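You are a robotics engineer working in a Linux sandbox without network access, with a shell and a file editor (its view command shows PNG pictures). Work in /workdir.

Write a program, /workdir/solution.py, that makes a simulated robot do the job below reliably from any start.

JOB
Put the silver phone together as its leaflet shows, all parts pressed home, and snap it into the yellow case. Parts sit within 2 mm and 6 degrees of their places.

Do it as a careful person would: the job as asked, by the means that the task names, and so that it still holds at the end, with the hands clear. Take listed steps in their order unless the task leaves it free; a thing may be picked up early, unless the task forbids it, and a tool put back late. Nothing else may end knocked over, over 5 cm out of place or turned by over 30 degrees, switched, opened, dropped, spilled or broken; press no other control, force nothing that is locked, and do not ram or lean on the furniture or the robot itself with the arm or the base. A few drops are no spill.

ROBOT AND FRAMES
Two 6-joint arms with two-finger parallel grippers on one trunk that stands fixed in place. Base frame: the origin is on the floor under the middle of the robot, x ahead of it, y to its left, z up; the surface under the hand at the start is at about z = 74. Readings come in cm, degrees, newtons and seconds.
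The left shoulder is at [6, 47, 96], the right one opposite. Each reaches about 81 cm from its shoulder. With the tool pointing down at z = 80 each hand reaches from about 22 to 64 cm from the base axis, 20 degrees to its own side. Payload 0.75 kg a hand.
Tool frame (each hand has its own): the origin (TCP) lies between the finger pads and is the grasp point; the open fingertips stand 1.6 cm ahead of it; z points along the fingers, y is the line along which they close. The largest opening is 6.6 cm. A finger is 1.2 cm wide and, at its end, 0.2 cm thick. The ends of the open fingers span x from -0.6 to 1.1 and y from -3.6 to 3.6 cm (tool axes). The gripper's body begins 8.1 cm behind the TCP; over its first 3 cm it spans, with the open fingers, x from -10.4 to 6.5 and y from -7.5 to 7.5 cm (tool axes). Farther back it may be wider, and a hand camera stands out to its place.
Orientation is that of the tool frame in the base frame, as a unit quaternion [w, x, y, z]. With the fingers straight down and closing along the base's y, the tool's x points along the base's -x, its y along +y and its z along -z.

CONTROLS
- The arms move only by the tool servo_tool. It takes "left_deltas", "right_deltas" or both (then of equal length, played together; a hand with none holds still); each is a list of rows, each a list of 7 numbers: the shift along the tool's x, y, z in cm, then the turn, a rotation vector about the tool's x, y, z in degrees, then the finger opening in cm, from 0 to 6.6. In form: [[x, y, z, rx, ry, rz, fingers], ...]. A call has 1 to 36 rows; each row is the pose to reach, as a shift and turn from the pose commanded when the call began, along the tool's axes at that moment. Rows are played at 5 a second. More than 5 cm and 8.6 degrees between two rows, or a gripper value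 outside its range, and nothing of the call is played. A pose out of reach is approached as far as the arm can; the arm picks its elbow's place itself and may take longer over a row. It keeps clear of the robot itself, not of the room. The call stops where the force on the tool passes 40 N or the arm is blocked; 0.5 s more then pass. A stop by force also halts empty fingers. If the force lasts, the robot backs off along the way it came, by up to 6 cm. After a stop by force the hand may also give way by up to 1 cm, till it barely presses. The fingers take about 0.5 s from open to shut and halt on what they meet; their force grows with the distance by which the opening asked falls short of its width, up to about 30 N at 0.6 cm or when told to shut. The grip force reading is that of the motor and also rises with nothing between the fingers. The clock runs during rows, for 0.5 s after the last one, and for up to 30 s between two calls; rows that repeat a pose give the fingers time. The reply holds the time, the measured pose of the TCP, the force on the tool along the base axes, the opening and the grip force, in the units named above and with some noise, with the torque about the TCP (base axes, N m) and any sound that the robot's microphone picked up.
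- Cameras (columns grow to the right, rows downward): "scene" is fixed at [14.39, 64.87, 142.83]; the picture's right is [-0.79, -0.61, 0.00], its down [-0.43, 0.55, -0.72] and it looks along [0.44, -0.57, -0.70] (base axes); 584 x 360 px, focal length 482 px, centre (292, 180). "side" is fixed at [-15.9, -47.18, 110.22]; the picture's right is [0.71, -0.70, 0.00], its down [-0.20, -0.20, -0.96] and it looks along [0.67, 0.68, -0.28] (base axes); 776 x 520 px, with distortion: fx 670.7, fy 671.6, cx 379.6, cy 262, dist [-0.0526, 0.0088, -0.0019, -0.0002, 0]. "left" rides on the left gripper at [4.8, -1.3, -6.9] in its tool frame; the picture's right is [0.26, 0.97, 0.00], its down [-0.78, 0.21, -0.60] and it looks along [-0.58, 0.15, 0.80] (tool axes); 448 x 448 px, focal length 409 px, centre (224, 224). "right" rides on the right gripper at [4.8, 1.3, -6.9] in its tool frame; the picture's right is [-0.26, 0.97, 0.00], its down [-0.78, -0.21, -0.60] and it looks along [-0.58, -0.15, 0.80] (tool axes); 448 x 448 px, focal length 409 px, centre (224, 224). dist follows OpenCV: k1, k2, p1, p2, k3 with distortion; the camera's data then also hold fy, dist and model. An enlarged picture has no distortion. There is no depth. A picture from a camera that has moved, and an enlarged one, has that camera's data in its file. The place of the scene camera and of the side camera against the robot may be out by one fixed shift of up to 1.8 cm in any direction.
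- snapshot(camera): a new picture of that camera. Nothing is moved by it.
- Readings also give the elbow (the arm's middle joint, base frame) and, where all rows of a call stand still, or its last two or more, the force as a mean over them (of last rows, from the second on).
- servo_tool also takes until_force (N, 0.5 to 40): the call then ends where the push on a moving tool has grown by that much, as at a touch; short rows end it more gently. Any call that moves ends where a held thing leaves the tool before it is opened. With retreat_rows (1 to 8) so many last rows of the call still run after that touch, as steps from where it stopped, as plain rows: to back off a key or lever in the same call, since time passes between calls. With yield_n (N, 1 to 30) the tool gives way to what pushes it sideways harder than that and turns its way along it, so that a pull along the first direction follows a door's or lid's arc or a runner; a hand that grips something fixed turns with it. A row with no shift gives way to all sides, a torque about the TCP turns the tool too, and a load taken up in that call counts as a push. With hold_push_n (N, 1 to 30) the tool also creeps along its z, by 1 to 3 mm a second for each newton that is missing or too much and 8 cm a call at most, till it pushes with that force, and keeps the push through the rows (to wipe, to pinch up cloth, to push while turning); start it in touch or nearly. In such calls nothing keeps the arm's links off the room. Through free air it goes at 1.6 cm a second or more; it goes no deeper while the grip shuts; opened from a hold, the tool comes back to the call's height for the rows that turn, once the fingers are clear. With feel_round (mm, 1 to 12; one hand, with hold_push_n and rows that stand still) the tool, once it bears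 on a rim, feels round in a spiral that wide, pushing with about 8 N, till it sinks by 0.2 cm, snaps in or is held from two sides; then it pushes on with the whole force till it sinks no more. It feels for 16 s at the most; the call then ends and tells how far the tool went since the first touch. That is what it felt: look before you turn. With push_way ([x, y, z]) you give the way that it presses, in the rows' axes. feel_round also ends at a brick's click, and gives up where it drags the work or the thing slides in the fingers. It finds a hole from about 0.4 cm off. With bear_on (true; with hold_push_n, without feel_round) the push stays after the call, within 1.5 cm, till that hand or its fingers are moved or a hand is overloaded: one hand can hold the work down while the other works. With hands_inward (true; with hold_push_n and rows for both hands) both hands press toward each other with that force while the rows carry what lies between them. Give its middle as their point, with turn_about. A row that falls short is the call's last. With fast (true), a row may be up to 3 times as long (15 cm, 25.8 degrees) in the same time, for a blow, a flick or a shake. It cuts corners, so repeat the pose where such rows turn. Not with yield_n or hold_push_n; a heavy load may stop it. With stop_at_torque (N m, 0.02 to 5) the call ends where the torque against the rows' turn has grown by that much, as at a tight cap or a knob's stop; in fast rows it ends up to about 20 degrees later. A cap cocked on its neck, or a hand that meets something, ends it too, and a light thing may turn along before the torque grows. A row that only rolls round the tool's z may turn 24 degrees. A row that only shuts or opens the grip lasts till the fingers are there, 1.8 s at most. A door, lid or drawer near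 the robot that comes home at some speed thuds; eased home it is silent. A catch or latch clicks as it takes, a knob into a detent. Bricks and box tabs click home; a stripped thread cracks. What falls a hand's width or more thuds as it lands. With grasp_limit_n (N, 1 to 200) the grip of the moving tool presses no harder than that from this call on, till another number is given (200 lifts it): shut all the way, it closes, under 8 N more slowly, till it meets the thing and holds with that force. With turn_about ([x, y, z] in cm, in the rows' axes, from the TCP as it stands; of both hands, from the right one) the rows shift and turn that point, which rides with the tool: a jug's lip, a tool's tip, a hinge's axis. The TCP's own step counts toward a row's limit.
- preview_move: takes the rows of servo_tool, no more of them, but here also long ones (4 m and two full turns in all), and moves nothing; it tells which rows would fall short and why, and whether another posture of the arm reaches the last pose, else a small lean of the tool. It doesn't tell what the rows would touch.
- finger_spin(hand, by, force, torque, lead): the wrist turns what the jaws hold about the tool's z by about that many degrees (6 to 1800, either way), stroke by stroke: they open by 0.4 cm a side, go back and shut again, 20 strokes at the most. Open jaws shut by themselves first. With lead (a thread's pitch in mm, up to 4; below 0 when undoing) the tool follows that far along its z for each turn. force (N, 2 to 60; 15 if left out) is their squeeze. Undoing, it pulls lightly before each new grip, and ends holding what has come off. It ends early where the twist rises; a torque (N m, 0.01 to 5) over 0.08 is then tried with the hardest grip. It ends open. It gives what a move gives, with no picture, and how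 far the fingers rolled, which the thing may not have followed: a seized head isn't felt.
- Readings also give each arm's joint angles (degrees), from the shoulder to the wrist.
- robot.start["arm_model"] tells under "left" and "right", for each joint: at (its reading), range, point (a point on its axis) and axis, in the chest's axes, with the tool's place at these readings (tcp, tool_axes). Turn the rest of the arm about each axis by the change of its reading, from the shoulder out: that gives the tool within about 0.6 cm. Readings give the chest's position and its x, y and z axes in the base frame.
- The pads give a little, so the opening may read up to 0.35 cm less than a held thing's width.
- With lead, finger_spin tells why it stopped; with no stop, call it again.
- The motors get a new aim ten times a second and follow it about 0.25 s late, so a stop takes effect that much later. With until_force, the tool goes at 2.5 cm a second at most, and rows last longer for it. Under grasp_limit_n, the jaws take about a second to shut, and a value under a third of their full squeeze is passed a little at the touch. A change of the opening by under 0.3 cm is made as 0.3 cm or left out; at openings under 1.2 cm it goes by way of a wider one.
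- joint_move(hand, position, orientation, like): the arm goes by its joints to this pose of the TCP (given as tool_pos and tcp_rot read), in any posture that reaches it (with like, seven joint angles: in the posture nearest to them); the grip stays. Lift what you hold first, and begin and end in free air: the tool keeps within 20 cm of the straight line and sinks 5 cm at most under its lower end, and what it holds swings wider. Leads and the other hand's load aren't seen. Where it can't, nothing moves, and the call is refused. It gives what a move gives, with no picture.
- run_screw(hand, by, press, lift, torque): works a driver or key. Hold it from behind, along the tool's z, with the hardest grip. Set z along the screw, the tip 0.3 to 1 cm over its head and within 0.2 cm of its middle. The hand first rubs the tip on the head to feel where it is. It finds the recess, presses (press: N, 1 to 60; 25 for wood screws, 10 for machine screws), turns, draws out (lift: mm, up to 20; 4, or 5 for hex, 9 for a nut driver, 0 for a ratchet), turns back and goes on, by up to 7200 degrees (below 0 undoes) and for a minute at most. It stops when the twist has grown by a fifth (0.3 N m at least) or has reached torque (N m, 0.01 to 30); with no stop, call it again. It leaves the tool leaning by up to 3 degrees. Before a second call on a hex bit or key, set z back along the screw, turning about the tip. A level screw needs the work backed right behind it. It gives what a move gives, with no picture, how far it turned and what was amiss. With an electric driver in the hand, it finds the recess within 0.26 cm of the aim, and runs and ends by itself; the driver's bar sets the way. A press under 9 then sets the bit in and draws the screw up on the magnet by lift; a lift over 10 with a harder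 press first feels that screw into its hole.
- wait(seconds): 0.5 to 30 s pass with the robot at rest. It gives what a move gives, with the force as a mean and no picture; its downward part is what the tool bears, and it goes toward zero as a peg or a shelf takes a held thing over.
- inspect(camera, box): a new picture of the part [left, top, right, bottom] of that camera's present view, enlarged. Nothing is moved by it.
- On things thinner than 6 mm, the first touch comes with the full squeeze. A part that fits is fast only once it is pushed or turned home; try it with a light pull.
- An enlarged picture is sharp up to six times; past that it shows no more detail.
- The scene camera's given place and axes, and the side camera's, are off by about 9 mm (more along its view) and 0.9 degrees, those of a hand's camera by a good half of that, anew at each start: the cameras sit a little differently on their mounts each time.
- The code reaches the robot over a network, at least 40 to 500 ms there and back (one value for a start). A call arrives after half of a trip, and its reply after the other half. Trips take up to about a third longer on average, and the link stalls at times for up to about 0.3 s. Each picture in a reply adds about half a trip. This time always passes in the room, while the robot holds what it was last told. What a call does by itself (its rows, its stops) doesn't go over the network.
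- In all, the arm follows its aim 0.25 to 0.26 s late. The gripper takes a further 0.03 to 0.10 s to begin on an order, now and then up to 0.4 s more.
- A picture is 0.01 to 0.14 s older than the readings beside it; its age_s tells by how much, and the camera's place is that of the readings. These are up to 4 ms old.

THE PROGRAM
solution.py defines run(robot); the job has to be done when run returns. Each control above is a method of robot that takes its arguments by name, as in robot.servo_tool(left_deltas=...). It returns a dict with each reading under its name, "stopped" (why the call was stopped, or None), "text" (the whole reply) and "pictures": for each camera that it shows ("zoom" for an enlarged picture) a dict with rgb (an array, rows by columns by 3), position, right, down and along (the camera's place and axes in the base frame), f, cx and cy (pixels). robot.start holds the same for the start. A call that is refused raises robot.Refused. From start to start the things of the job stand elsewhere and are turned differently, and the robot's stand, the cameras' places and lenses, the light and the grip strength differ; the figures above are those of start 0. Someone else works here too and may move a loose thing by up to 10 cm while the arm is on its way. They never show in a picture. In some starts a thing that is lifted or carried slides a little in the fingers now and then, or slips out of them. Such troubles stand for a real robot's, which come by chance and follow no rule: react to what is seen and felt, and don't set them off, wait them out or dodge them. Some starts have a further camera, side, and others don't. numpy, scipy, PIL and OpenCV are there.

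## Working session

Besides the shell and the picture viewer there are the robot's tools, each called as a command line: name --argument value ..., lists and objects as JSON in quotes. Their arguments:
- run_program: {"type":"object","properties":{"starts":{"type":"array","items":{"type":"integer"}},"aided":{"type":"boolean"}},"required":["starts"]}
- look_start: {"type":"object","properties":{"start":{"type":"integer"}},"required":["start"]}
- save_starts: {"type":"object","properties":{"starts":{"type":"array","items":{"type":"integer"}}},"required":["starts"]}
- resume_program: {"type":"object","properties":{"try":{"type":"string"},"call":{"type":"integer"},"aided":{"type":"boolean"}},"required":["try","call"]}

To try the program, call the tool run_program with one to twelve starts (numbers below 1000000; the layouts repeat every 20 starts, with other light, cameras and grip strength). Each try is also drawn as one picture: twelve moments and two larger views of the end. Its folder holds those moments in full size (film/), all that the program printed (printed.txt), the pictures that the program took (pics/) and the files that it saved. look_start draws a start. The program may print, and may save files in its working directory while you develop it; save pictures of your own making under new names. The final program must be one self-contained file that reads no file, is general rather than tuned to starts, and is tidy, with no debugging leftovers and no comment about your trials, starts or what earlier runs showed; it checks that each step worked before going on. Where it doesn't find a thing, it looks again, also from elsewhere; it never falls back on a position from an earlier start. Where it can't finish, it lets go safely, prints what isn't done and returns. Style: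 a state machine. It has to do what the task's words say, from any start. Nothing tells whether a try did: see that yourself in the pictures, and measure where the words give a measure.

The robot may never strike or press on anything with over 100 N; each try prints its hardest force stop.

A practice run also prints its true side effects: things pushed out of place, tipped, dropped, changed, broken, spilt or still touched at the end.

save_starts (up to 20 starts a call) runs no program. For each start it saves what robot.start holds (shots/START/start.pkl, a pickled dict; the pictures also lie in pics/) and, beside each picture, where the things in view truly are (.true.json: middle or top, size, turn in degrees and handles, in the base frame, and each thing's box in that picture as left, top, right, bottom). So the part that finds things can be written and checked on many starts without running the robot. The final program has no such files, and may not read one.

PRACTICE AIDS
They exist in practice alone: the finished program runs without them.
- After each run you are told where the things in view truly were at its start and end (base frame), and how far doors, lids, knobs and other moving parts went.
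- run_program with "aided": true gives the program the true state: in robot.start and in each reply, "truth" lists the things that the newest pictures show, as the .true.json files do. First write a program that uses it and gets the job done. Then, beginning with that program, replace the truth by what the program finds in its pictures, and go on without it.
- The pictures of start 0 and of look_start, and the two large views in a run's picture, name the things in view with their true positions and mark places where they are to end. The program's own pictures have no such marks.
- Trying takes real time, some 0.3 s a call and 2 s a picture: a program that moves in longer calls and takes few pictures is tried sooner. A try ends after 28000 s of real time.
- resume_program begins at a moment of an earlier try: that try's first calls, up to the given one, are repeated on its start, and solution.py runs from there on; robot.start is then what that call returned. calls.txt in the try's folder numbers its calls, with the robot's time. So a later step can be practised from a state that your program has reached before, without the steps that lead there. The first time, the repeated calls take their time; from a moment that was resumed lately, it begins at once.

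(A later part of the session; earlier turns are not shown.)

```bash
cd /workdir && ls -la . src runs | head -100
```

```text
.:
total 3216
drwxr-xr-x  9 agent agent    4096 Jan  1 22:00 .
drwxr-xr-x 22 root  root     4096 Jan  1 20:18 ..
drwxr-xr-x  2 agent agent    4096 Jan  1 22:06 __pycache__
-rw-r--r--  1 agent agent    3011 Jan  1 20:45 ba.py
-rw-r--r--  1 agent agent     363 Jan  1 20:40 cen.py
-rw-r--r--  1 agent agent    1650 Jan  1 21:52 dev.py
-rw-r--r--  1 agent agent   12311 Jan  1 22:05 ex.py
drwxr-xr-x  2 agent agent    4096 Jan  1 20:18 pics
-rw-r--r--  1 agent agent    4105 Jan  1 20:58 pm.py
-rw-r--r--  1 agent agent    4939 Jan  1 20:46 pv.pkl
-rw-r--r--  1 agent agent   16972 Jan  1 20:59 pv2.pkl
drwxr-xr-x 18 agent agent    4096 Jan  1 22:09 runs
drwxr-xr-x 22 agent agent    4096 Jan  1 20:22 shots
-rw-r--r--  1 agent agent     545 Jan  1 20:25 show_truth.py
-rw-r--r--  1 agent agent     779 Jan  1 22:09 solution.py
drwxr-xr-x  2 agent agent    4096 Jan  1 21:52 src
drwxr-xr-x  3 agent agent    4096 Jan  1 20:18 start0
-rw-r--r--  1 agent agent     485 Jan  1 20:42 t1.py
-rw-r--r--  1 agent agent    1021 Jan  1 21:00 t10.py
-rw-r--r--  1 agent agent    1597 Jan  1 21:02 t11.py
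-rw-r--r--  1 agent agent    1074 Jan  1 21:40 t12.py
-rw-r--r--  1 agent agent    1632 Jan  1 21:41 t13.py
-rw-r--r--  1 agent agent     582 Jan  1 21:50 t14.py
-rw-r--r--  1 agent agent    1403 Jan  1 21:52 t15.py
-rw-r--r--  1 agent agent    1838 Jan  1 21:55 t16.py
-rw-r--r--  1 agent agent     658 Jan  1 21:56 t17.py
-rw-r--r--  1 agent agent     939 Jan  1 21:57 t18.py
-rw-r--r--  1 agent agent     456 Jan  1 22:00 t19.py
-rw-r--r--  1 agent agent    1171 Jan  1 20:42 t2.py
-rw-r--r--  1 agent agent     663 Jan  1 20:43 t3.py
-rw-r--r--  1 agent agent     693 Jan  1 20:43 t4.py
-rw-r--r--  1 agent agent    3608 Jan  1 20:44 t5.py
-rw-r--r--  1 agent agent     732 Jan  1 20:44 t6.py
-rw-r--r--  1 agent agent     967 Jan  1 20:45 t7.py
-rw-r--r--  1 agent agent    2861 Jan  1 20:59 t8.py
-rw-r--r--  1 agent agent     468 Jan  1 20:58 t9.py
drwxr-xr-x  2 agent agent    4096 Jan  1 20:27 v
-rw-r--r--  1 agent agent 3086176 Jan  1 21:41 views12.pkl
-rw-r--r--  1 agent agent    2122 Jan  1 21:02 vu.py
-rw-r--r--  1 agent agent    1661 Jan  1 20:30 x0.py
-rw-r--r--  1 agent agent    1497 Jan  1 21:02 x1.py

runs:
total 72
drwxr-xr-x 18 agent agent 4096 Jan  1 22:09 .
drwxr-xr-x  9 agent agent 4096 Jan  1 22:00 ..
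drwxr-xr-x  3 agent agent 4096 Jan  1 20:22 002_start1
drwxr-xr-x  4 agent agent 4096 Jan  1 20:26 003_start0
drwxr-xr-x  4 agent agent 4096 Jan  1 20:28 004_start0
drwxr-xr-x  4 agent agent 4096 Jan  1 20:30 005_start5
drwxr-xr-x  4 agent agent 4096 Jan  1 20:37 006_start5
drwxr-xr-x  4 agent agent 4096 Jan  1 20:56 007_start12
drwxr-xr-x  4 agent agent 4096 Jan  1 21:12 008_start9
drwxr-xr-x  4 agent agent 4096 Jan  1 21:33 009_start9
drwxr-xr-x  4 agent agent 4096 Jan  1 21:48 010_start14
drwxr-xr-x  4 agent agent 4096 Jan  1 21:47 010_start9
drwxr-xr-x  4 agent agent 4096 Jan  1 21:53 011_start12
drwxr-xr-x  4 agent agent 4096 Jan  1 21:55 012_start12
drwxr-xr-x  4 agent agent 4096 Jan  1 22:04 013_start12
drwxr-xr-x  4 agent agent 4096 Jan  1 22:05 013_start14
drwxr-xr-x  4 agent agent 4096 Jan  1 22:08 014_start12
drwxr-xr-x  4 agent agent 4096 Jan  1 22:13 015_start12

src:
total 48
drwxr-xr-x 2 agent agent  4096 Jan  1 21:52 .
drwxr-xr-x 9 agent agent  4096 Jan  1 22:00 ..
-rw-r--r-- 1 agent agent  1352 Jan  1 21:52 a_geom.py
-rw-r--r-- 1 agent agent 13188 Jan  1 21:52 b_vision.py
-rw-r--r-- 1 agent agent  3348 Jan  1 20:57 c_fingers.py
-rw-r--r-- 1 agent agent  5582 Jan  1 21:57 d_things.py
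-rw-r--r-- 1 agent agent  4085 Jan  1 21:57 e_arm.py
-rw-r--r-- 1 agent agent  2892 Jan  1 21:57 f_map.py
```

```bash
cd /workdir && cat src/a_geom.py src/b_vision.py src/c_fingers.py
```

```text
import math
from dataclasses import dataclass, replace

import cv2
import numpy as np
from scipy.optimize import least_squares
from scipy.spatial.transform import Rotation


# ---------------------------------------------------------------- rigid motions (cm, degrees)

def pose(position=(0, 0, 0), turn=None):
    T = np.eye(4)
    T[:3, 3] = position
    if turn is not None:
        T[:3, :3] = turn
    return T


def inv(T):
    return pose(-T[:3, :3].T @ T[:3, 3], T[:3, :3].T)


def rot(vector):
    return cv2.Rodrigues(np.radians(np.asarray(vector, float)))[0]


def rotvec(R):
    return Rotation.from_matrix(R[:3, :3]).as_rotvec(degrees=True)


def flat(x, y, z, yaw):
    return pose((x, y, z), rot([0, 0, yaw]))


def yaw_of(T):
    return math.degrees(math.atan2(T[1, 0] - T[0, 1], T[0, 0] + T[1, 1]))


def tilt_of(T):
    return math.degrees(math.acos(np.clip(T[2, 2], -1, 1)))


def wrap(angle):
    return (angle + 180) % 360 - 180


def carry(T, points):
    return np.asarray(points, float) @ T[:3, :3].T + T[:3, 3]


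def nudge(T, step):
    """T shifted and turned along its own axes."""
    return T @ pose(step[:3], rot(step[3:]))


def between(A, B):
    """The shift and turn, along A's axes, that lead from A to B."""
    D = inv(A) @ B
    return np.r_[D[:3, 3], rotvec(D)]


def norm(v):
    return float(np.linalg.norm(v))


# ---------------------------------------------------------------- outlines in pictures

# How the inside of an outline differs in colour from what lies round it.
CONTRAST = {
    "any": (0, 0, 0), "light": (.33, .33, .33), "dark": (-.33, -.33, -.33), "yellow": (.4, .4, -.8),
    "red": (.8, -.4, -.4), "warm": (.7, 0, -.7), "green": (-.9, 1.2, -.3), "blue": (-.7, 0, .7),
}
KEYS = list(CONTRAST)
WEIGHTS = np.array(list(CONTRAST.values()), np.float32)


def box(x, y, sx, sy, r=0.0):
    """Corners, anticlockwise, of a rectangle with rounded corners."""
    points = []
    for k, (a, b) in enumerate([(1, 1), (-1, 1), (-1, -1), (1, -1)]):
        for t in np.radians(90 * k + (np.linspace(0, 90, 7) if r > 0.3 else np.array([0, 90] if r else [0]))):
            points.append((x + a * (sx / 2 - r) + r * math.cos(t), y + b * (sy / 2 - r) + r * math.sin(t)))
    return np.array(points)


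def disc(x, y, r):
    t = np.linspace(0, 2 * math.pi, 16, endpoint=False)
    return np.c_[x + r * np.cos(t), y + r * np.sin(t)]


@dataclass
class Outline:
    """A closed edge at height z. A wall below it ends at 'foot'; seen from its open side, the edge shows there."""
    corners: np.ndarray
    z: float
    contrast: str
    foot: float = None
    hollow: bool = False
    tag: str = ""
    weight: float = 1.0


class Shape:
    """Points along a thing's outlines, and the blocks (low and high corner) of it that can hide them."""

    def __init__(self, outlines, spacing, blocks=(), counts=None):
        rows, self.tags, self.counts = [], [], []
        for o in outlines:
            for a, b in zip(o.corners, np.roll(o.corners, -1, axis=0)):
                length = norm(b - a)
                n = counts[len(self.counts)] if counts else int(length / spacing + 0.5) * (length > 0.17)
                self.counts.append(n)
                for k in range(n):
                    along = (b - a) / length
                    p = (a + b) / 2 + along * (k - (n - 1) / 2) * (length - min(0.1, length / 2)) / n
                    rows.append([*p, o.z, o.z if o.foot is None else o.foot, along[1], -along[0],
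                                 -1 if o.hollow else 1, KEYS.index(o.contrast), o.weight])
                    self.tags.append(o.tag)
        rows = np.array(rows)
        self.top, self.foot, self.side = rows[:, :3], rows[:, 3], rows[:, 6]
        self.out = np.c_[rows[:, 4:6], np.zeros(len(rows))]
        self.along = np.cross([0, 0, 1], self.out)
        self.key, self.weight = rows[:, 7].astype(int), rows[:, 8]
        self.tags = np.array(self.tags)
        self.blocks = np.array(blocks, float).reshape(-1, 2, 3)

    def seen_from(self, eye):
        """The edge points as they show from this place, and which of them are in plain view."""
        points = self.top.copy()
        facing = self.side * np.einsum("ij,ij->i", eye - points, self.out) > 0
        points[facing, 2] = self.foot[facing]
        return points, ~hidden(points, eye, self.blocks)


def hidden(points, eye, blocks):
    ray = eye - points
    ray[np.abs(ray) < 1e-9] = 1e-9
    gone = np.zeros(len(points), bool)
    for low, high in blocks:
        a, b = (low + 0.01 - points) / ray, (high - 0.01 - points) / ray
        gone |= np.maximum(np.minimum(a, b).max(1), 0) < np.maximum(a, b).min(1)
    return gone


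class Picture:
    """A picture, the pixels that show the room rather than the hand, and its camera's given pose."""

    def __init__(self, data):
        self.rgb = np.asarray(data["rgb"], np.float32)
        self.f, self.centre = data["f"], np.array([data["cx"], data["cy"]]) - 0.5
        axes = np.array([data["right"], data["down"], data["along"]]).T
        self.given = pose(data["position"], Rotation.from_matrix(axes).as_matrix())
        self.clear = np.ones(self.rgb.shape[:2], np.uint8)
        self.blurs = {}

    def project(self, points):
        return self.f * points[..., :2] / np.maximum(points[..., 2:], 0.3) + self.centre

    def blurred(self, level):
        if level not in self.blurs:
            self.blurs[level] = cv2.GaussianBlur(self.rgb, (0, 0), 0.6 * 2 ** level)
        return self.blurs[level]

    def shows(self, pixels, margin=2):
        h, w = self.clear.shape
        u, v = np.round(pixels).astype(int).T
        inside = (u >= margin) & (u < w - margin) & (v >= margin) & (v < h - margin)
        return inside & (self.clear[v.clip(0, h - 1), u.clip(0, w - 1)] > 0)

    def cover(self, points, grow=0):
        """Marks the hull of these points (camera axes) as hidden."""
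        hull = cv2.convexHull(np.round(self.project(points)).clip(-2e4, 2e4).astype(np.int32))
        cv2.fillConvexPoly(self.clear, hull, 0)
        if grow:
            cv2.polylines(self.clear, [hull], True, 0, int(2 * grow))


def find_edges(picture, points, along, out, key, reach):
    """Looks across each edge (camera axes), up to 'reach' cm or 2 px to both sides.

    Gives the pixels found, the directions across, the contrast there and the reach in pixels."""
    pixels = picture.project(points)
    way = picture.project(points + 0.01 * along) - pixels
    way /= np.linalg.norm(way, axis=1, keepdims=True) + 1e-12
    across = np.c_[way[:, 1], -way[:, 0]]
    across *= np.sign(np.einsum("ij,ij->i", across, picture.project(points + 0.01 * out) - pixels) + 1e-12)[:, None]
    span = max(2.0, reach * picture.f / np.median(points[:, 2]))
    level = max(0, round(math.log2(span / 5)))
    step = 0.5 * 2 ** level
    n = int(span / step) + 1
    offsets = np.arange(-n - 2, n + 3) * step
    profile = 0
    for side in (-2, 0, 2):
        grid = (pixels + side * step * way)[:, None] + offsets[None, :, None] * across[:, None]
        profile = profile + cv2.remap(picture.blurred(level), grid.astype(np.float32), None, cv2.INTER_CUBIC,
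                                      borderMode=cv2.BORDER_REPLICATE) / 3
    change = (profile[:, :-2] - profile[:, 2:]) * 2.5
    response = np.where((key == 0)[:, None], np.linalg.norm(change, axis=2) * 0.577,
                        np.einsum("ijk,ik->ij", change, WEIGHTS[key]))
    left, mid, right = response[:, :-2], response[:, 1:-1], response[:, 2:]
    peaks = np.where((mid > left) & (mid >= right) & (mid > 0), mid, 0)
    best = np.argmax(np.sqrt(peaks) * np.exp(-0.7 * (offsets[2:-2] / span) ** 2), axis=1)
    i = np.arange(len(points))
    a, b, c = left[i, best], mid[i, best], right[i, best]
    shift = offsets[2:-2][best] + step * np.clip(0.5 * (c - a) / np.maximum(2 * b - a - c, 1e-6), -0.5, 0.5)
    return pixels + shift[:, None] * across, across, peaks[i, best], span


@dataclass
class Fit:
    T: np.ndarray       # the thing in the camera's axes
    score: float        # share of the edges in view that were found where they belong
    seen: float         # share of the edges that are in view
    info: np.ndarray    # inverse covariance of a nudge of T, from the pictures alone
    pull: np.ndarray    # that matrix times the nudge that the pictures alone would ask for
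    found: np.ndarray   # for each edge point: 1 found, 0 missing, nan out of view


def edges_of(pictures, shape, T, reach, use=None):
    """For each picture: the shape's points in view, where their edges were found, and how sure that is."""
    points, visible = shape.seen_from(inv(T)[:3, 3])
    if use is not None:
        visible = visible & use
    inside = carry(T, points)
    for picture in pictures:
        i = np.flatnonzero(visible & picture.shows(picture.project(inside)) & (inside[:, 2] > 2))
        if len(i):
            pixels, across, contrast, span = find_edges(picture, inside[i], shape.along[i] @ T[:3, :3].T,
                                                        shape.out[i] @ T[:3, :3].T, shape.key[i], reach)
            sure = np.clip((contrast - 4) / 12, 0, 1) * picture.shows(pixels)
            yield picture, i, points[i], pixels, across, sure, span


def fit(pictures, shape, guess, spread, reaches=(0.3, 0.15, 0.07, 0.03, 0.015), use=None, start=None):
    """Lays the shape over pictures taken from one place. 'spread' tells how far the guess may be out."""
    T = (guess if start is None else start).copy()
    prior = np.diag(1 / np.square(spread))
    found = np.full(len(shape.top), np.nan)
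    for reach in reaches:
        views = list(edges_of(pictures, shape, T, reach, use))
        for round_ in range(5):
            info, pull = np.zeros((6, 6)), np.zeros(6)
            found[:] = np.nan
            for picture, i, points, pixels, across, sure, span in views:
                inside = carry(T, points)
                miss = np.einsum("ij,ij->i", pixels - picture.project(inside), across)
                slope = np.c_[across, -np.einsum("ij,ij->i", across, inside[:, :2]) / inside[:, 2]]
                slope = slope * (picture.f / inside[:, 2:]) @ T[:3, :3]
                J = np.c_[slope, np.radians(np.cross(points, slope))]
                scale = max(0.35, span * (0.5, 0.35, 0.25, 0.18, 0.18)[round_])
                w = shape.weight[i] * sure / (1 + (miss / scale) ** 2) ** 2 / (1.5 * scale) ** 2
                info += J.T @ (w[:, None] * J)
                pull += J.T @ (w * miss)
                near = np.abs(miss) < np.maximum(0.9, 0.02 * picture.f / inside[:, 2])
                found[i] = np.fmax(found[i], near * sure)
            step = np.linalg.solve(info + prior, pull + prior @ between(T, guess))
            T, pull = nudge(T, step), pull - info @ step
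    shown = ~np.isnan(found)
    score = np.average(found[shown], weights=shape.weight[shown]) if shown.any() else 0.0
    return Fit(T, float(score), float(shape.weight[shown].sum() / shape.weight.sum()), info, pull, found)


def from_above(picture, plane, half, cell):
    """The picture as a map of the x-y plane of 'plane' (camera axes), and which cells of it are in view."""
    n = 2 * int(half / cell) + 1
    K = np.array([[picture.f, 0, picture.centre[0]], [0, picture.f, picture.centre[1]], [0, 0, 1]])
    H = K @ plane[:3, [0, 1, 3]] @ np.array([[cell, 0, -(n // 2) * cell], [0, cell, -(n // 2) * cell], [0, 0, 1]])
    level = max(0, round(math.log2(0.7 * cell * picture.f / max(plane[2, 3], 8))))
    flags = cv2.INTER_LINEAR | cv2.WARP_INVERSE_MAP
    view = cv2.warpPerspective(picture.blurred(level), H, (n, n), flags=flags, borderMode=cv2.BORDER_REPLICATE)
    clear = cv2.warpPerspective(picture.clear * 255, H, (n, n), flags=flags) > 250
    v, u = np.mgrid[:n, :n]
    return view, clear & (H[2, 0] * u + H[2, 1] * v + H[2, 2] > 2)


def search(picture, shape, plane, half, yaws, cell, count=3, use=None):
    """Poses on 'plane' (camera axes), within 'half' cm of its origin, at which the shape's edges match best."""
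    eye = inv(plane)[:3, 3]
    level = float(np.median(shape.top[:, 2]))
    pad = int((np.linalg.norm(shape.top[:, :2], axis=1).max() + 1) / cell) + 2
    n = 2 * int(half / cell) + 1
    view, clear = from_above(picture, plane @ pose((0, 0, level)), (n // 2 + pad + 0.5) * cell, cell)
    clear = cv2.erode(clear.astype(np.uint8), np.ones((3, 3), np.uint8))
    gx, gy = cv2.Sobel(view, cv2.CV_32F, 1, 0) / 4, cv2.Sobel(view, cv2.CV_32F, 0, 1) / 4
    maps = {}

    def response(key, sector):
        sector %= 12 if key == 0 else 24
        if (key, sector) not in maps:
            c, s = math.cos(sector * math.pi / 12), math.sin(sector * math.pi / 12)
            if key == 0:
                size = np.sqrt((gx * gx + gy * gy).mean(2))
                part = np.sqrt(np.square(c * gx + s * gy).mean(2))
            else:
                x, y = gx @ WEIGHTS[key], gy @ WEIGHTS[key]
                size, part = np.hypot(x, y), np.maximum(-(c * x + s * y), 0)
            match = ((part / (size + 1e-3)) ** 8 * size / (size + 12) * clear).astype(np.float32)
            maps[key, sector] = 0.5 * (match + cv2.dilate(match, np.ones((3, 3), np.uint8))) + 0.15 * (1 - clear)
        return maps[key, sector]

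    best, best_yaw = np.zeros((n, n), np.float32), np.zeros((n, n), np.float32)
    for yaw in yaws:
        turn = flat(0, 0, 0, yaw)
        points, visible = shape.seen_from(carry(inv(turn), eye))
        i = np.flatnonzero(visible if use is None else visible & use)
        i = i[np.linspace(0, len(i) - 1, min(len(i), 130)).astype(int)]
        points, out = carry(turn, points[i]), shape.out[i] @ turn[:3, :3].T
        spots = points[:, :2] + (points[:, :2] - eye[:2]) * (points[:, 2:] - level) / (eye[2] - points[:, 2:])
        spots = np.round(spots / cell).astype(int).clip(-pad, pad) + pad
        sectors = np.round(np.arctan2(out[:, 1], out[:, 0]) * 12 / math.pi).astype(int)
        total = np.zeros((n, n), np.float32)
        for (u, v), key, sector, w in zip(spots, shape.key[i], sectors, shape.weight[i] / shape.weight[i].sum()):
            total += np.float32(w) * response(key, sector)[v:v + n, u:u + n]
        best_yaw[total > best] = yaw
        best = np.maximum(best, total)
    results = []
    for _ in range(count):
        v, u = np.unravel_index(np.argmax(best), best.shape)
        results.append((float(best[v, u]), plane @ flat((u - n // 2) * cell, (v - n // 2) * cell, 0, best_yaw[v, u])))
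        cv2.circle(best, (int(u), int(v)), max(2, pad // 5), 0, -1)
    return results


# ---------------------------------------------------------------- the fingers as the hand's camera sees them

TIP = pose((0.37, 0, 1.6))      # the hand's frame: the middle of the fingertips' ends, in the tool frame
TIP_HALF = 0.50                 # half a fingertip's width
TIP_THICK = 0.153
OUTER_EDGE = np.array([0.198, 0.4385, -1])      # ways in which a finger's long edges run back from its tip
FAR_EDGE = np.array([-0.344, 0.092, -1])


def finger_corners(opening):
    """Outer, inner and far corner of the tip of the finger on the +y side (hand axes)."""
    y = opening / 2
    return np.array([[TIP_HALF, y + TIP_THICK, 0.02], [TIP_HALF, y, 0], [-TIP_HALF, y, 0]])


class FingerEdges:
    """The edges of both open fingers, made to be fitted like a Shape."""

    def __init__(self, opening):
        outer, inner, far = finger_corners(opening)
        rows = []
        for a, b, out, n in [(outer, inner, (0, 0, 1), 3), (inner, far, (0, -1, 0.5), 10),
                             (outer, outer + 2.2 * OUTER_EDGE, (0, 1, 0), 20), (far, far + 2.2 * FAR_EDGE, (0, -1, 0), 20)]:
            for t in np.linspace(0.3, 0.7, n) if n == 3 else np.linspace(0.08, 0.92, n):
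                rows += [np.array([a + t * (b - a), (b - a) / norm(b - a), out]) * (1, side, 1) for side in (1, -1)]
        self.top, self.along, self.out = np.array(rows).transpose(1, 0, 2)
        self.key, self.weight = np.full(len(rows), KEYS.index("dark")), np.ones(len(rows))

    def seen_from(self, eye):
        inner_face = self.out[:, 1] * self.top[:, 1] < 0
        return self.top, ~inner_face | ((self.top[:, 1] - eye[1]) * np.sign(self.top[:, 1]) > 0.5)


def find_mount(picture, opening, given):
    """Where the hand's camera truly sits in the hand's frame, judged by the open fingers in its picture."""
    edges = FingerEdges(opening)
    points, out = carry(inv(given), edges.top), edges.out @ given[:3, :3]
    light = cv2.GaussianBlur(picture.rgb.max(2), (0, 0), 1.5)
    lateral = np.arange(-2.4, 2.41, 0.1)
    shifts = np.array(np.meshgrid(lateral, lateral, np.arange(-3.3, 3.31, 0.3))).reshape(3, -1).T
    score = np.zeros(len(shifts))
    for point, way in zip(points, out):
        pixels = [picture.project(point + shifts + side * way).astype(np.float32)[None] for side in (0.12, -0.12)]
        a, b = [np.hstack([cv2.remap(light, part, None, cv2.INTER_LINEAR, borderValue=-1e4)
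                           for part in np.array_split(p, 4, axis=1)])[0] for p in pixels]
        score += np.where((a >= 0) & (b >= 0), np.clip((a - b) / (np.abs(a + b) + 20), -0.3, 0.3), 0.05)
    guess = pose(shifts[np.argmax(score)]) @ inv(given)
    return fit([picture], edges, guess, (1, 1, 1, 0.7, 0.7, 0.7), (0.25, 0.15, 0.08, 0.04, 0.02))


def cover_fingers(picture, mount, opening):
    outer, inner, far = finger_corners(opening)
    y = opening / 2
    wedge = [outer, inner, far, outer + 5.3 * OUTER_EDGE, (1.6, y + 0.3, -5.3), far + 5.3 * FAR_EDGE]
    knuckle = [(x, y + dy, z) for x, dy, z in [(1.85, 0.45, -5.6), (1.6, 2.7, -5.1), (1.9, 0.45, -7.3), (1.9, 2.9, -7.3),
                                               (-2.4, 0.4, -5.3), (-2.6, 0.4, -7.5), (-2.6, 2.9, -7.5)]]
    for part in (wedge, knuckle):
        for side in (1, -1):
            picture.cover(carry(inv(mount), np.array(part) * (1, side, 1)), 2.5 + picture.f / 400)
```

```bash
cd /workdir && cat src/d_things.py src/e_arm.py src/f_map.py
```

```text
# ---------------------------------------------------------------- the things of the job
# Each thing's origin is the middle of its underside. Once put together, all have their axes alike.

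TABLE = 74.0
BOARD_TOP = 0.47
RISER = TABLE + 1.3             # parts lie ready on foam risers
FLOOR, RIB, RIM = 0.107, 0.337, 0.626       # heights within the frame


class Thing:
    def __init__(self, name, size, outlines, spacing, blocks=(), seat=None, turns=360):
        self.name, self.size, self.turns = name, np.array(size), turns
        self.outlines, self.blocks, self.spacing = outlines, list(blocks), spacing
        self.shape = Shape(outlines, spacing, blocks)
        self.seat = None if seat is None else pose(seat)
        self.T = None

    def corners(self, grow=0.0):
        x, y, h = self.size[0] / 2 + grow, self.size[1] / 2 + grow, self.size[2]
        return np.array([(a, b, c) for c in (0, h) for a, b in [(x, y), (-x, y), (-x, -y), (x, -y)]])


def block(corners, low, high):
    return [[*corners.min(0), low], [*corners.max(0), high]]


def walls(sx, sy, thick, height):
    x, y = sx / 2, sy / 2
    return [[[-x, -y, 0], [x, thick - y, height]], [[-x, y - thick, 0], [x, y, height]],
            [[-x, -y, 0], [thick - x, y, height]], [[x - thick, -y, 0], [x, y, height]]]


POCKETS = {
    "camera": (-5.151, 1.252, 1.768, 2.271), "earpiece": (-5.150, -1.248, 1.467, 2.170),
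    "logic": (-2.901, 0, 2.267, 5.069), "battery": (1.293, 0, 5.762, 5.068), "speaker": (5.191, 1.530, 1.667, 1.708),
    "charger": (5.189, -0.231, 1.664, 1.526), "motor": (5.190, -1.761, 1.664, 1.224),
}


def make_frame():
    outlines = [Outline(box(*place), RIB, "light", FLOOR, True, key) for key, place in POCKETS.items()]
    outlines += [Outline(box(-2.901, 0, 1.206, 3.008), FLOOR, "warm", tag="logic"),
                 Outline(disc(-5.150, 1.252, 0.606), FLOOR, "dark", tag="camera"),
                 Outline(box(0, 0, 12.46, 5.56, 0.75), RIM, "dark", tag="screen"),
                 Outline(box(0, 0, 12.78, 5.885, 0.9), RIM, "warm", tag="rim", weight=0.5)]
    return Thing("silver phone frame", (12.8, 5.9, RIM), outlines, 0.2, walls(12.78, 5.88, 0.15, 0.6))


def make_case():
    outlines = [Outline(box(0, 0, 13.23, 6.41, 1.1), 0.86, "yellow", 0.08),
                Outline(box(-5.147, 1.184, 1.757, 1.809, 0.1), 0.15, "blue", 0, True, "hole")]
    return Thing("yellow phone case", (13.3, 6.4, 0.9), outlines, 0.2, walls(13.3, 6.4, 0.2, 0.9))


def make_board():
    return Thing("parts board", (17, 17, BOARD_TOP), [Outline(box(0, 0, 17, 17, 0.4), BOARD_TOP, "light")], 0.4)


def make_parts():
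    def part(key, name, size, outlines, spacing=0.07, raised=(), turns=360):
        seat = {"shield": (-2.9, -0.1, 0.39), "screen": (0, 0, 0.48)}.get(key) or (*POCKETS[key][:2], FLOOR)
        blocks = [block(outlines[k].corners, outlines[0].z, outlines[k].z) for k in raised]
        return key, Thing(name, size, outlines, spacing, blocks, seat, turns)

    return dict([
        part("logic", "green logic board", (2.2, 5.0, 0.29), [
            Outline(box(0, 0, 2.202, 5.004, 0.1), 0.087, "green", 0.05), Outline(box(0, 1.555, 1.815, 1.512), 0.284, "light"),
            Outline(box(-0.403, -0.095, 0.903, 1.295), 0.29, "dark", 0.087, tag="shield", weight=0.3),
            Outline(box(0.601, -0.097, 0.418, 1.315), 0.287, "warm", tag="shield"),
            Outline(box(0.101, -1.951, 1.324, 0.817), 0.278, "red")], 0.1, (1, 2, 3, 4)),
        part("shield", "steel shield lid", (1.9, 1.67, 0.11), [
            Outline(box(0, 0, 1.893, 1.668, 0.15), 0.106, "any", 0.05), Outline(box(-0.468, 0, 0.296, 0.9), 0.21, "yellow", 0.106),
            Outline(box(0.348, 0, 0.875, 0.89), 0.375, "any")], raised=(1, 2)),
        part("earpiece", "earpiece speaker", (1.4, 2.1, 0.37), [
            Outline(box(0, 0, 1.404, 2.105, 0.1), 0.341, "dark", 0.05), Outline(box(0, 0, 0.614, 1.414), 0.376, "light"),
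            Outline(box(0, 0, 0.305, 1.106), 0.376, "dark")], turns=180),
        part("camera", "camera module", (1.7, 2.2, 0.42), [
            Outline(box(0, 0, 1.694, 2.192, 0.1), 0.401, "any", 0.05), Outline(box(0.381, 0, 0.865, 0.905), 0.43, "warm"),
            Outline(box(0.6, 0, 0.302, 0.996), 0.431, "dark")]),
        part("charger", "blue charging board", (1.6, 1.46, 0.39), [
            Outline(box(0, 0, 1.605, 1.459, 0.1), 0.096, "blue", 0.05), Outline(box(-0.451, 0, 0.31, 0.92), 0.222, "yellow", 0.096),
            Outline(box(0.351, 0, 0.86, 0.893), 0.396, "warm")], raised=(1, 2)),
        part("motor", "vibration motor", (1.6, 1.165, 0.37), [
            Outline(box(0, 0, 1.603, 1.166, 0.1), 0.355, "warm", 0.05), Outline(box(0, 0, 1.018, 0.617), 0.376, "blue")], turns=180),
        part("speaker", "square loudspeaker", (1.6, 1.64, 0.4), [
            Outline(box(0, 0, 1.601, 1.643, 0.1), 0.378, "dark", 0.05), Outline(disc(0, 0, 0.614), 0.411, "light"),
            Outline(disc(0, 0, 0.319)[::2], 0.411, "dark")], turns=180),
        part("battery", "slim red battery", (5.69, 4.99, 0.41), [
            Outline(box(0, 0, 5.69, 4.99, 0.12), 0.413, "red", 0.056), Outline(box(2.353, 0, 0.812, 4.804), 0.413, "green"),
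            Outline(box(2.405, -1.207, 0.379, 1.087), 0.413, "dark")], 0.15),
        part("screen", "black touch screen", (12.64, 5.744, 0.305), [
            Outline(box(0, 0, 12.64, 5.744, 0.8), 0.305, "any", 0.144),
            Outline(np.array([(-5.829, -1.158), (-5.829, -2.594), (-4.331, -2.594)]), 0.305, "yellow"),
            Outline(box(-6.003, 0, 0.213, 1.34, 0.08), 0.305, "light")], 0.15),
    ])


# ---------------------------------------------------------------- an arm

JOINTS = [0, 1, 3, 4, 5, 6]
DOWN = pose(turn=np.diag([-1.0, 1, -1]))
OPEN = 6.6


class Arm:
    """One arm. 'hand' is where the fingertips truly are: the readings, mended by what the camera has shown."""

    def __init__(self, robot, side):
        self.robot, self.side = robot, side
        start, model = robot.start, robot.start["arm_model"][side]
        chest = pose(start["chest position"], np.array(start["chest axes"]).T)
        axes = np.array(model["axis"])[JOINTS] @ chest[:3, :3].T
        self.axes = axes / np.linalg.norm(axes, axis=1, keepdims=True)
        self.pivots = carry(chest, np.array(model["point"])[JOINTS])
        self.home, self.limits = np.array(model["at"])[JOINTS], np.array(model["range"])[JOINTS]
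        self.home_tool = self.tool_of(start)
        self.errors = np.zeros(15)      # errors of the joints' zeros, of the fingertips' place on the wrist and of the shoulder's
        self.q = self.home
        self.read(start)
        self.aim, self.grip = self.tool, OPEN
        picture = Picture(start["pictures"][side])
        self.given_mount = inv(self.tool) @ picture.given
        self.mount = inv(TIP) @ self.given_mount
        self.held = None

    def tool_of(self, reply):
        w, x, y, z = reply[self.side + "_tcp_rot"]
        return pose(reply[self.side + "_tool_pos"], Rotation.from_quat([x, y, z, w]).as_matrix())

    def read(self, reply):
        self.reply, self.tool = reply, self.tool_of(reply)
        self.q = self.solve(self.tool, np.array(reply[self.side + "_joint angles"])[JOINTS])
        self.opening = reply[self.side + "_grip_width"]

    def chain(self, q):
        """The tool's pose at these joint angles, and its change with each of them."""
        T, axes, pivots = np.eye(4), [], []
        for axis, pivot, angle in zip(self.axes, self.pivots, q - self.home):
            axes.append(T[:3, :3] @ axis)
            pivots.append(carry(T, pivot))
            R = rot(axis * angle)
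            T = T @ pose(pivot - R @ pivot, R)
        T = T @ self.home_tool
        return T, np.c_[np.radians(np.cross(axes, T[:3, 3] - pivots)), axes].T

    def solve(self, tool, q):
        for _ in range(25):
            T, J = self.chain(q)
            miss = np.r_[tool[:3, 3] - T[:3, 3], rotvec(tool @ inv(T))]
            if norm(miss) < 1e-4:
                break
            step = np.linalg.solve(J.T @ J + 1e-6 * np.eye(6), J.T @ miss)
            q = q + step * min(1, 20 / np.abs(step).max())
        return q

    def hand_at(self, q, errors=None):
        errors = self.errors if errors is None else errors
        return pose(errors[12:]) @ nudge(self.chain(q + errors[:6])[0] @ TIP, errors[6:12])

    @property
    def hand(self):
        return self.hand_at(self.q)

    def angles_for(self, hand):
        """The joint readings that put the fingertips there, or None."""
        tool = pose(-self.errors[12:]) @ hand @ inv(nudge(TIP, self.errors[6:12]))
        q = np.array([self.home[0], 25, 85, 0, 70, self.home[5]])
        now, wanted = [T[:2, 3] - self.pivots[0, :2] for T in (self.chain(q)[0], tool)]
        q[0] += wrap(math.degrees(math.atan2(wanted[1], wanted[0]) - math.atan2(now[1], now[0]))) * self.axes[0, 2]
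        T, J = self.chain(q)
        q[5] += yaw_of(tool @ inv(T)) * np.sign(J[5, 5])
        q = self.solve(tool, q)
        if norm(between(self.chain(q)[0], tool)) > 0.01:
            return None
        q = wrap(q - self.errors[:6])
        fits = np.all((q > self.limits[:, 0] + 4) & (q < self.limits[:, 1] - 4)) and q[2] > 32
        return q if fits else None

    def play(self, aims, grips=None, **options):
        """Sends the tool through these commanded poses."""
        grips = [self.grip] * len(aims) if grips is None else grips
        rows = [[*map(float, between(self.aim, T)), float(g)] for T, g in zip(aims, grips)]
        self.read(self.robot.servo_tool(**{self.side + "_deltas": rows}, **options))
        self.aim, self.grip = aims[-1], grips[-1]
        return self.reply


# ---------------------------------------------------------------- where things lie, and how the arms err

ARM_DOUBT = np.array([1.5, 1, 1, 3, 3, 3, 0.1, 0.1, 0.1, 0.5, 0.5, 0.7, 0.5, 0.5, 0.2])
PLAY = np.array([0.07, 0.07, 0.07, 0.15, 0.15, 0.15])       # what a calibrated hand may still be out by
SIZE_DOUBT = 0.0006     # by how much a thing may look too large, in radians


class Map:
    """A Kalman filter over the errors of both arms and the poses of the things."""

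    def __init__(self, arms, things):
        self.arms, self.things = arms, things
        self.slot = {arm: np.arange(15) + 15 * k for k, arm in enumerate(arms)}
        self.slot.update({thing: np.arange(6) + 15 * len(arms) + 6 * k for k, thing in enumerate(things)})
        self.doubt = np.diag(np.r_[np.tile(ARM_DOUBT, len(arms)), np.ones(6 * len(things))] ** 2)

    def place(self, thing, T, spread):
        i = self.slot[thing]
        self.doubt[i], self.doubt[:, i] = 0, 0
        self.doubt[i, i] = np.square(spread)
        thing.T = T

    def loosen(self, item, spread):
        i = self.slot[item]
        self.doubt[i, i] += np.square(spread)

    def predict(self, arm, q, thing):
        """The thing in the camera's axes, its change with the filter's state, and the covariance of the hand's play."""
        hand = arm.hand_at(q)
        T = inv(hand @ arm.mount) @ thing.T
        H = np.zeros((6, len(self.doubt)))
        H[:, self.slot[thing]] = np.eye(6)
        H[:, self.slot[arm]] = np.transpose([between(T, inv(arm.hand_at(q, arm.errors + step) @ arm.mount) @ thing.T)
                                             for step in 0.01 * np.eye(15)]) / 0.01
        G = H[:, self.slot[arm][6:12]]
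        return T, H, G @ np.diag(PLAY ** 2) @ G.T

    def spread(self, arm, q, thing):
        T, H, play = self.predict(arm, q, thing)
        return np.sqrt(np.diag(H @ self.doubt @ H.T + play))

    def learn(self, arm, q, thing, found):
        """Takes in a fit of the thing in a picture from these joint angles."""
        info, pull = found.info / 6, found.pull / 6
        total = np.zeros(len(self.doubt))
        for _ in range(3):
            T, H, play = self.predict(arm, q, thing)
            ray = np.r_[inv(T)[:3, 3], 0, 0, 0]
            play += np.outer(ray, ray) * (SIZE_DOUBT * norm(ray) / thing.size.max()) ** 2
            gain = self.doubt @ H.T @ np.linalg.inv(np.eye(6) + info @ (H @ self.doubt @ H.T + play))
            step = gain @ (info @ (between(T, found.T) + H @ total) + pull) - total
            total += step
            for item in self.arms:
                item.errors = item.errors + step[self.slot[item]]
            for item in self.things:
                if item.T is not None:
                    item.T = nudge(item.T, step[self.slot[item]])
        self.doubt -= gain @ info @ H @ self.doubt
        self.doubt = (self.doubt + self.doubt.T) / 2
```

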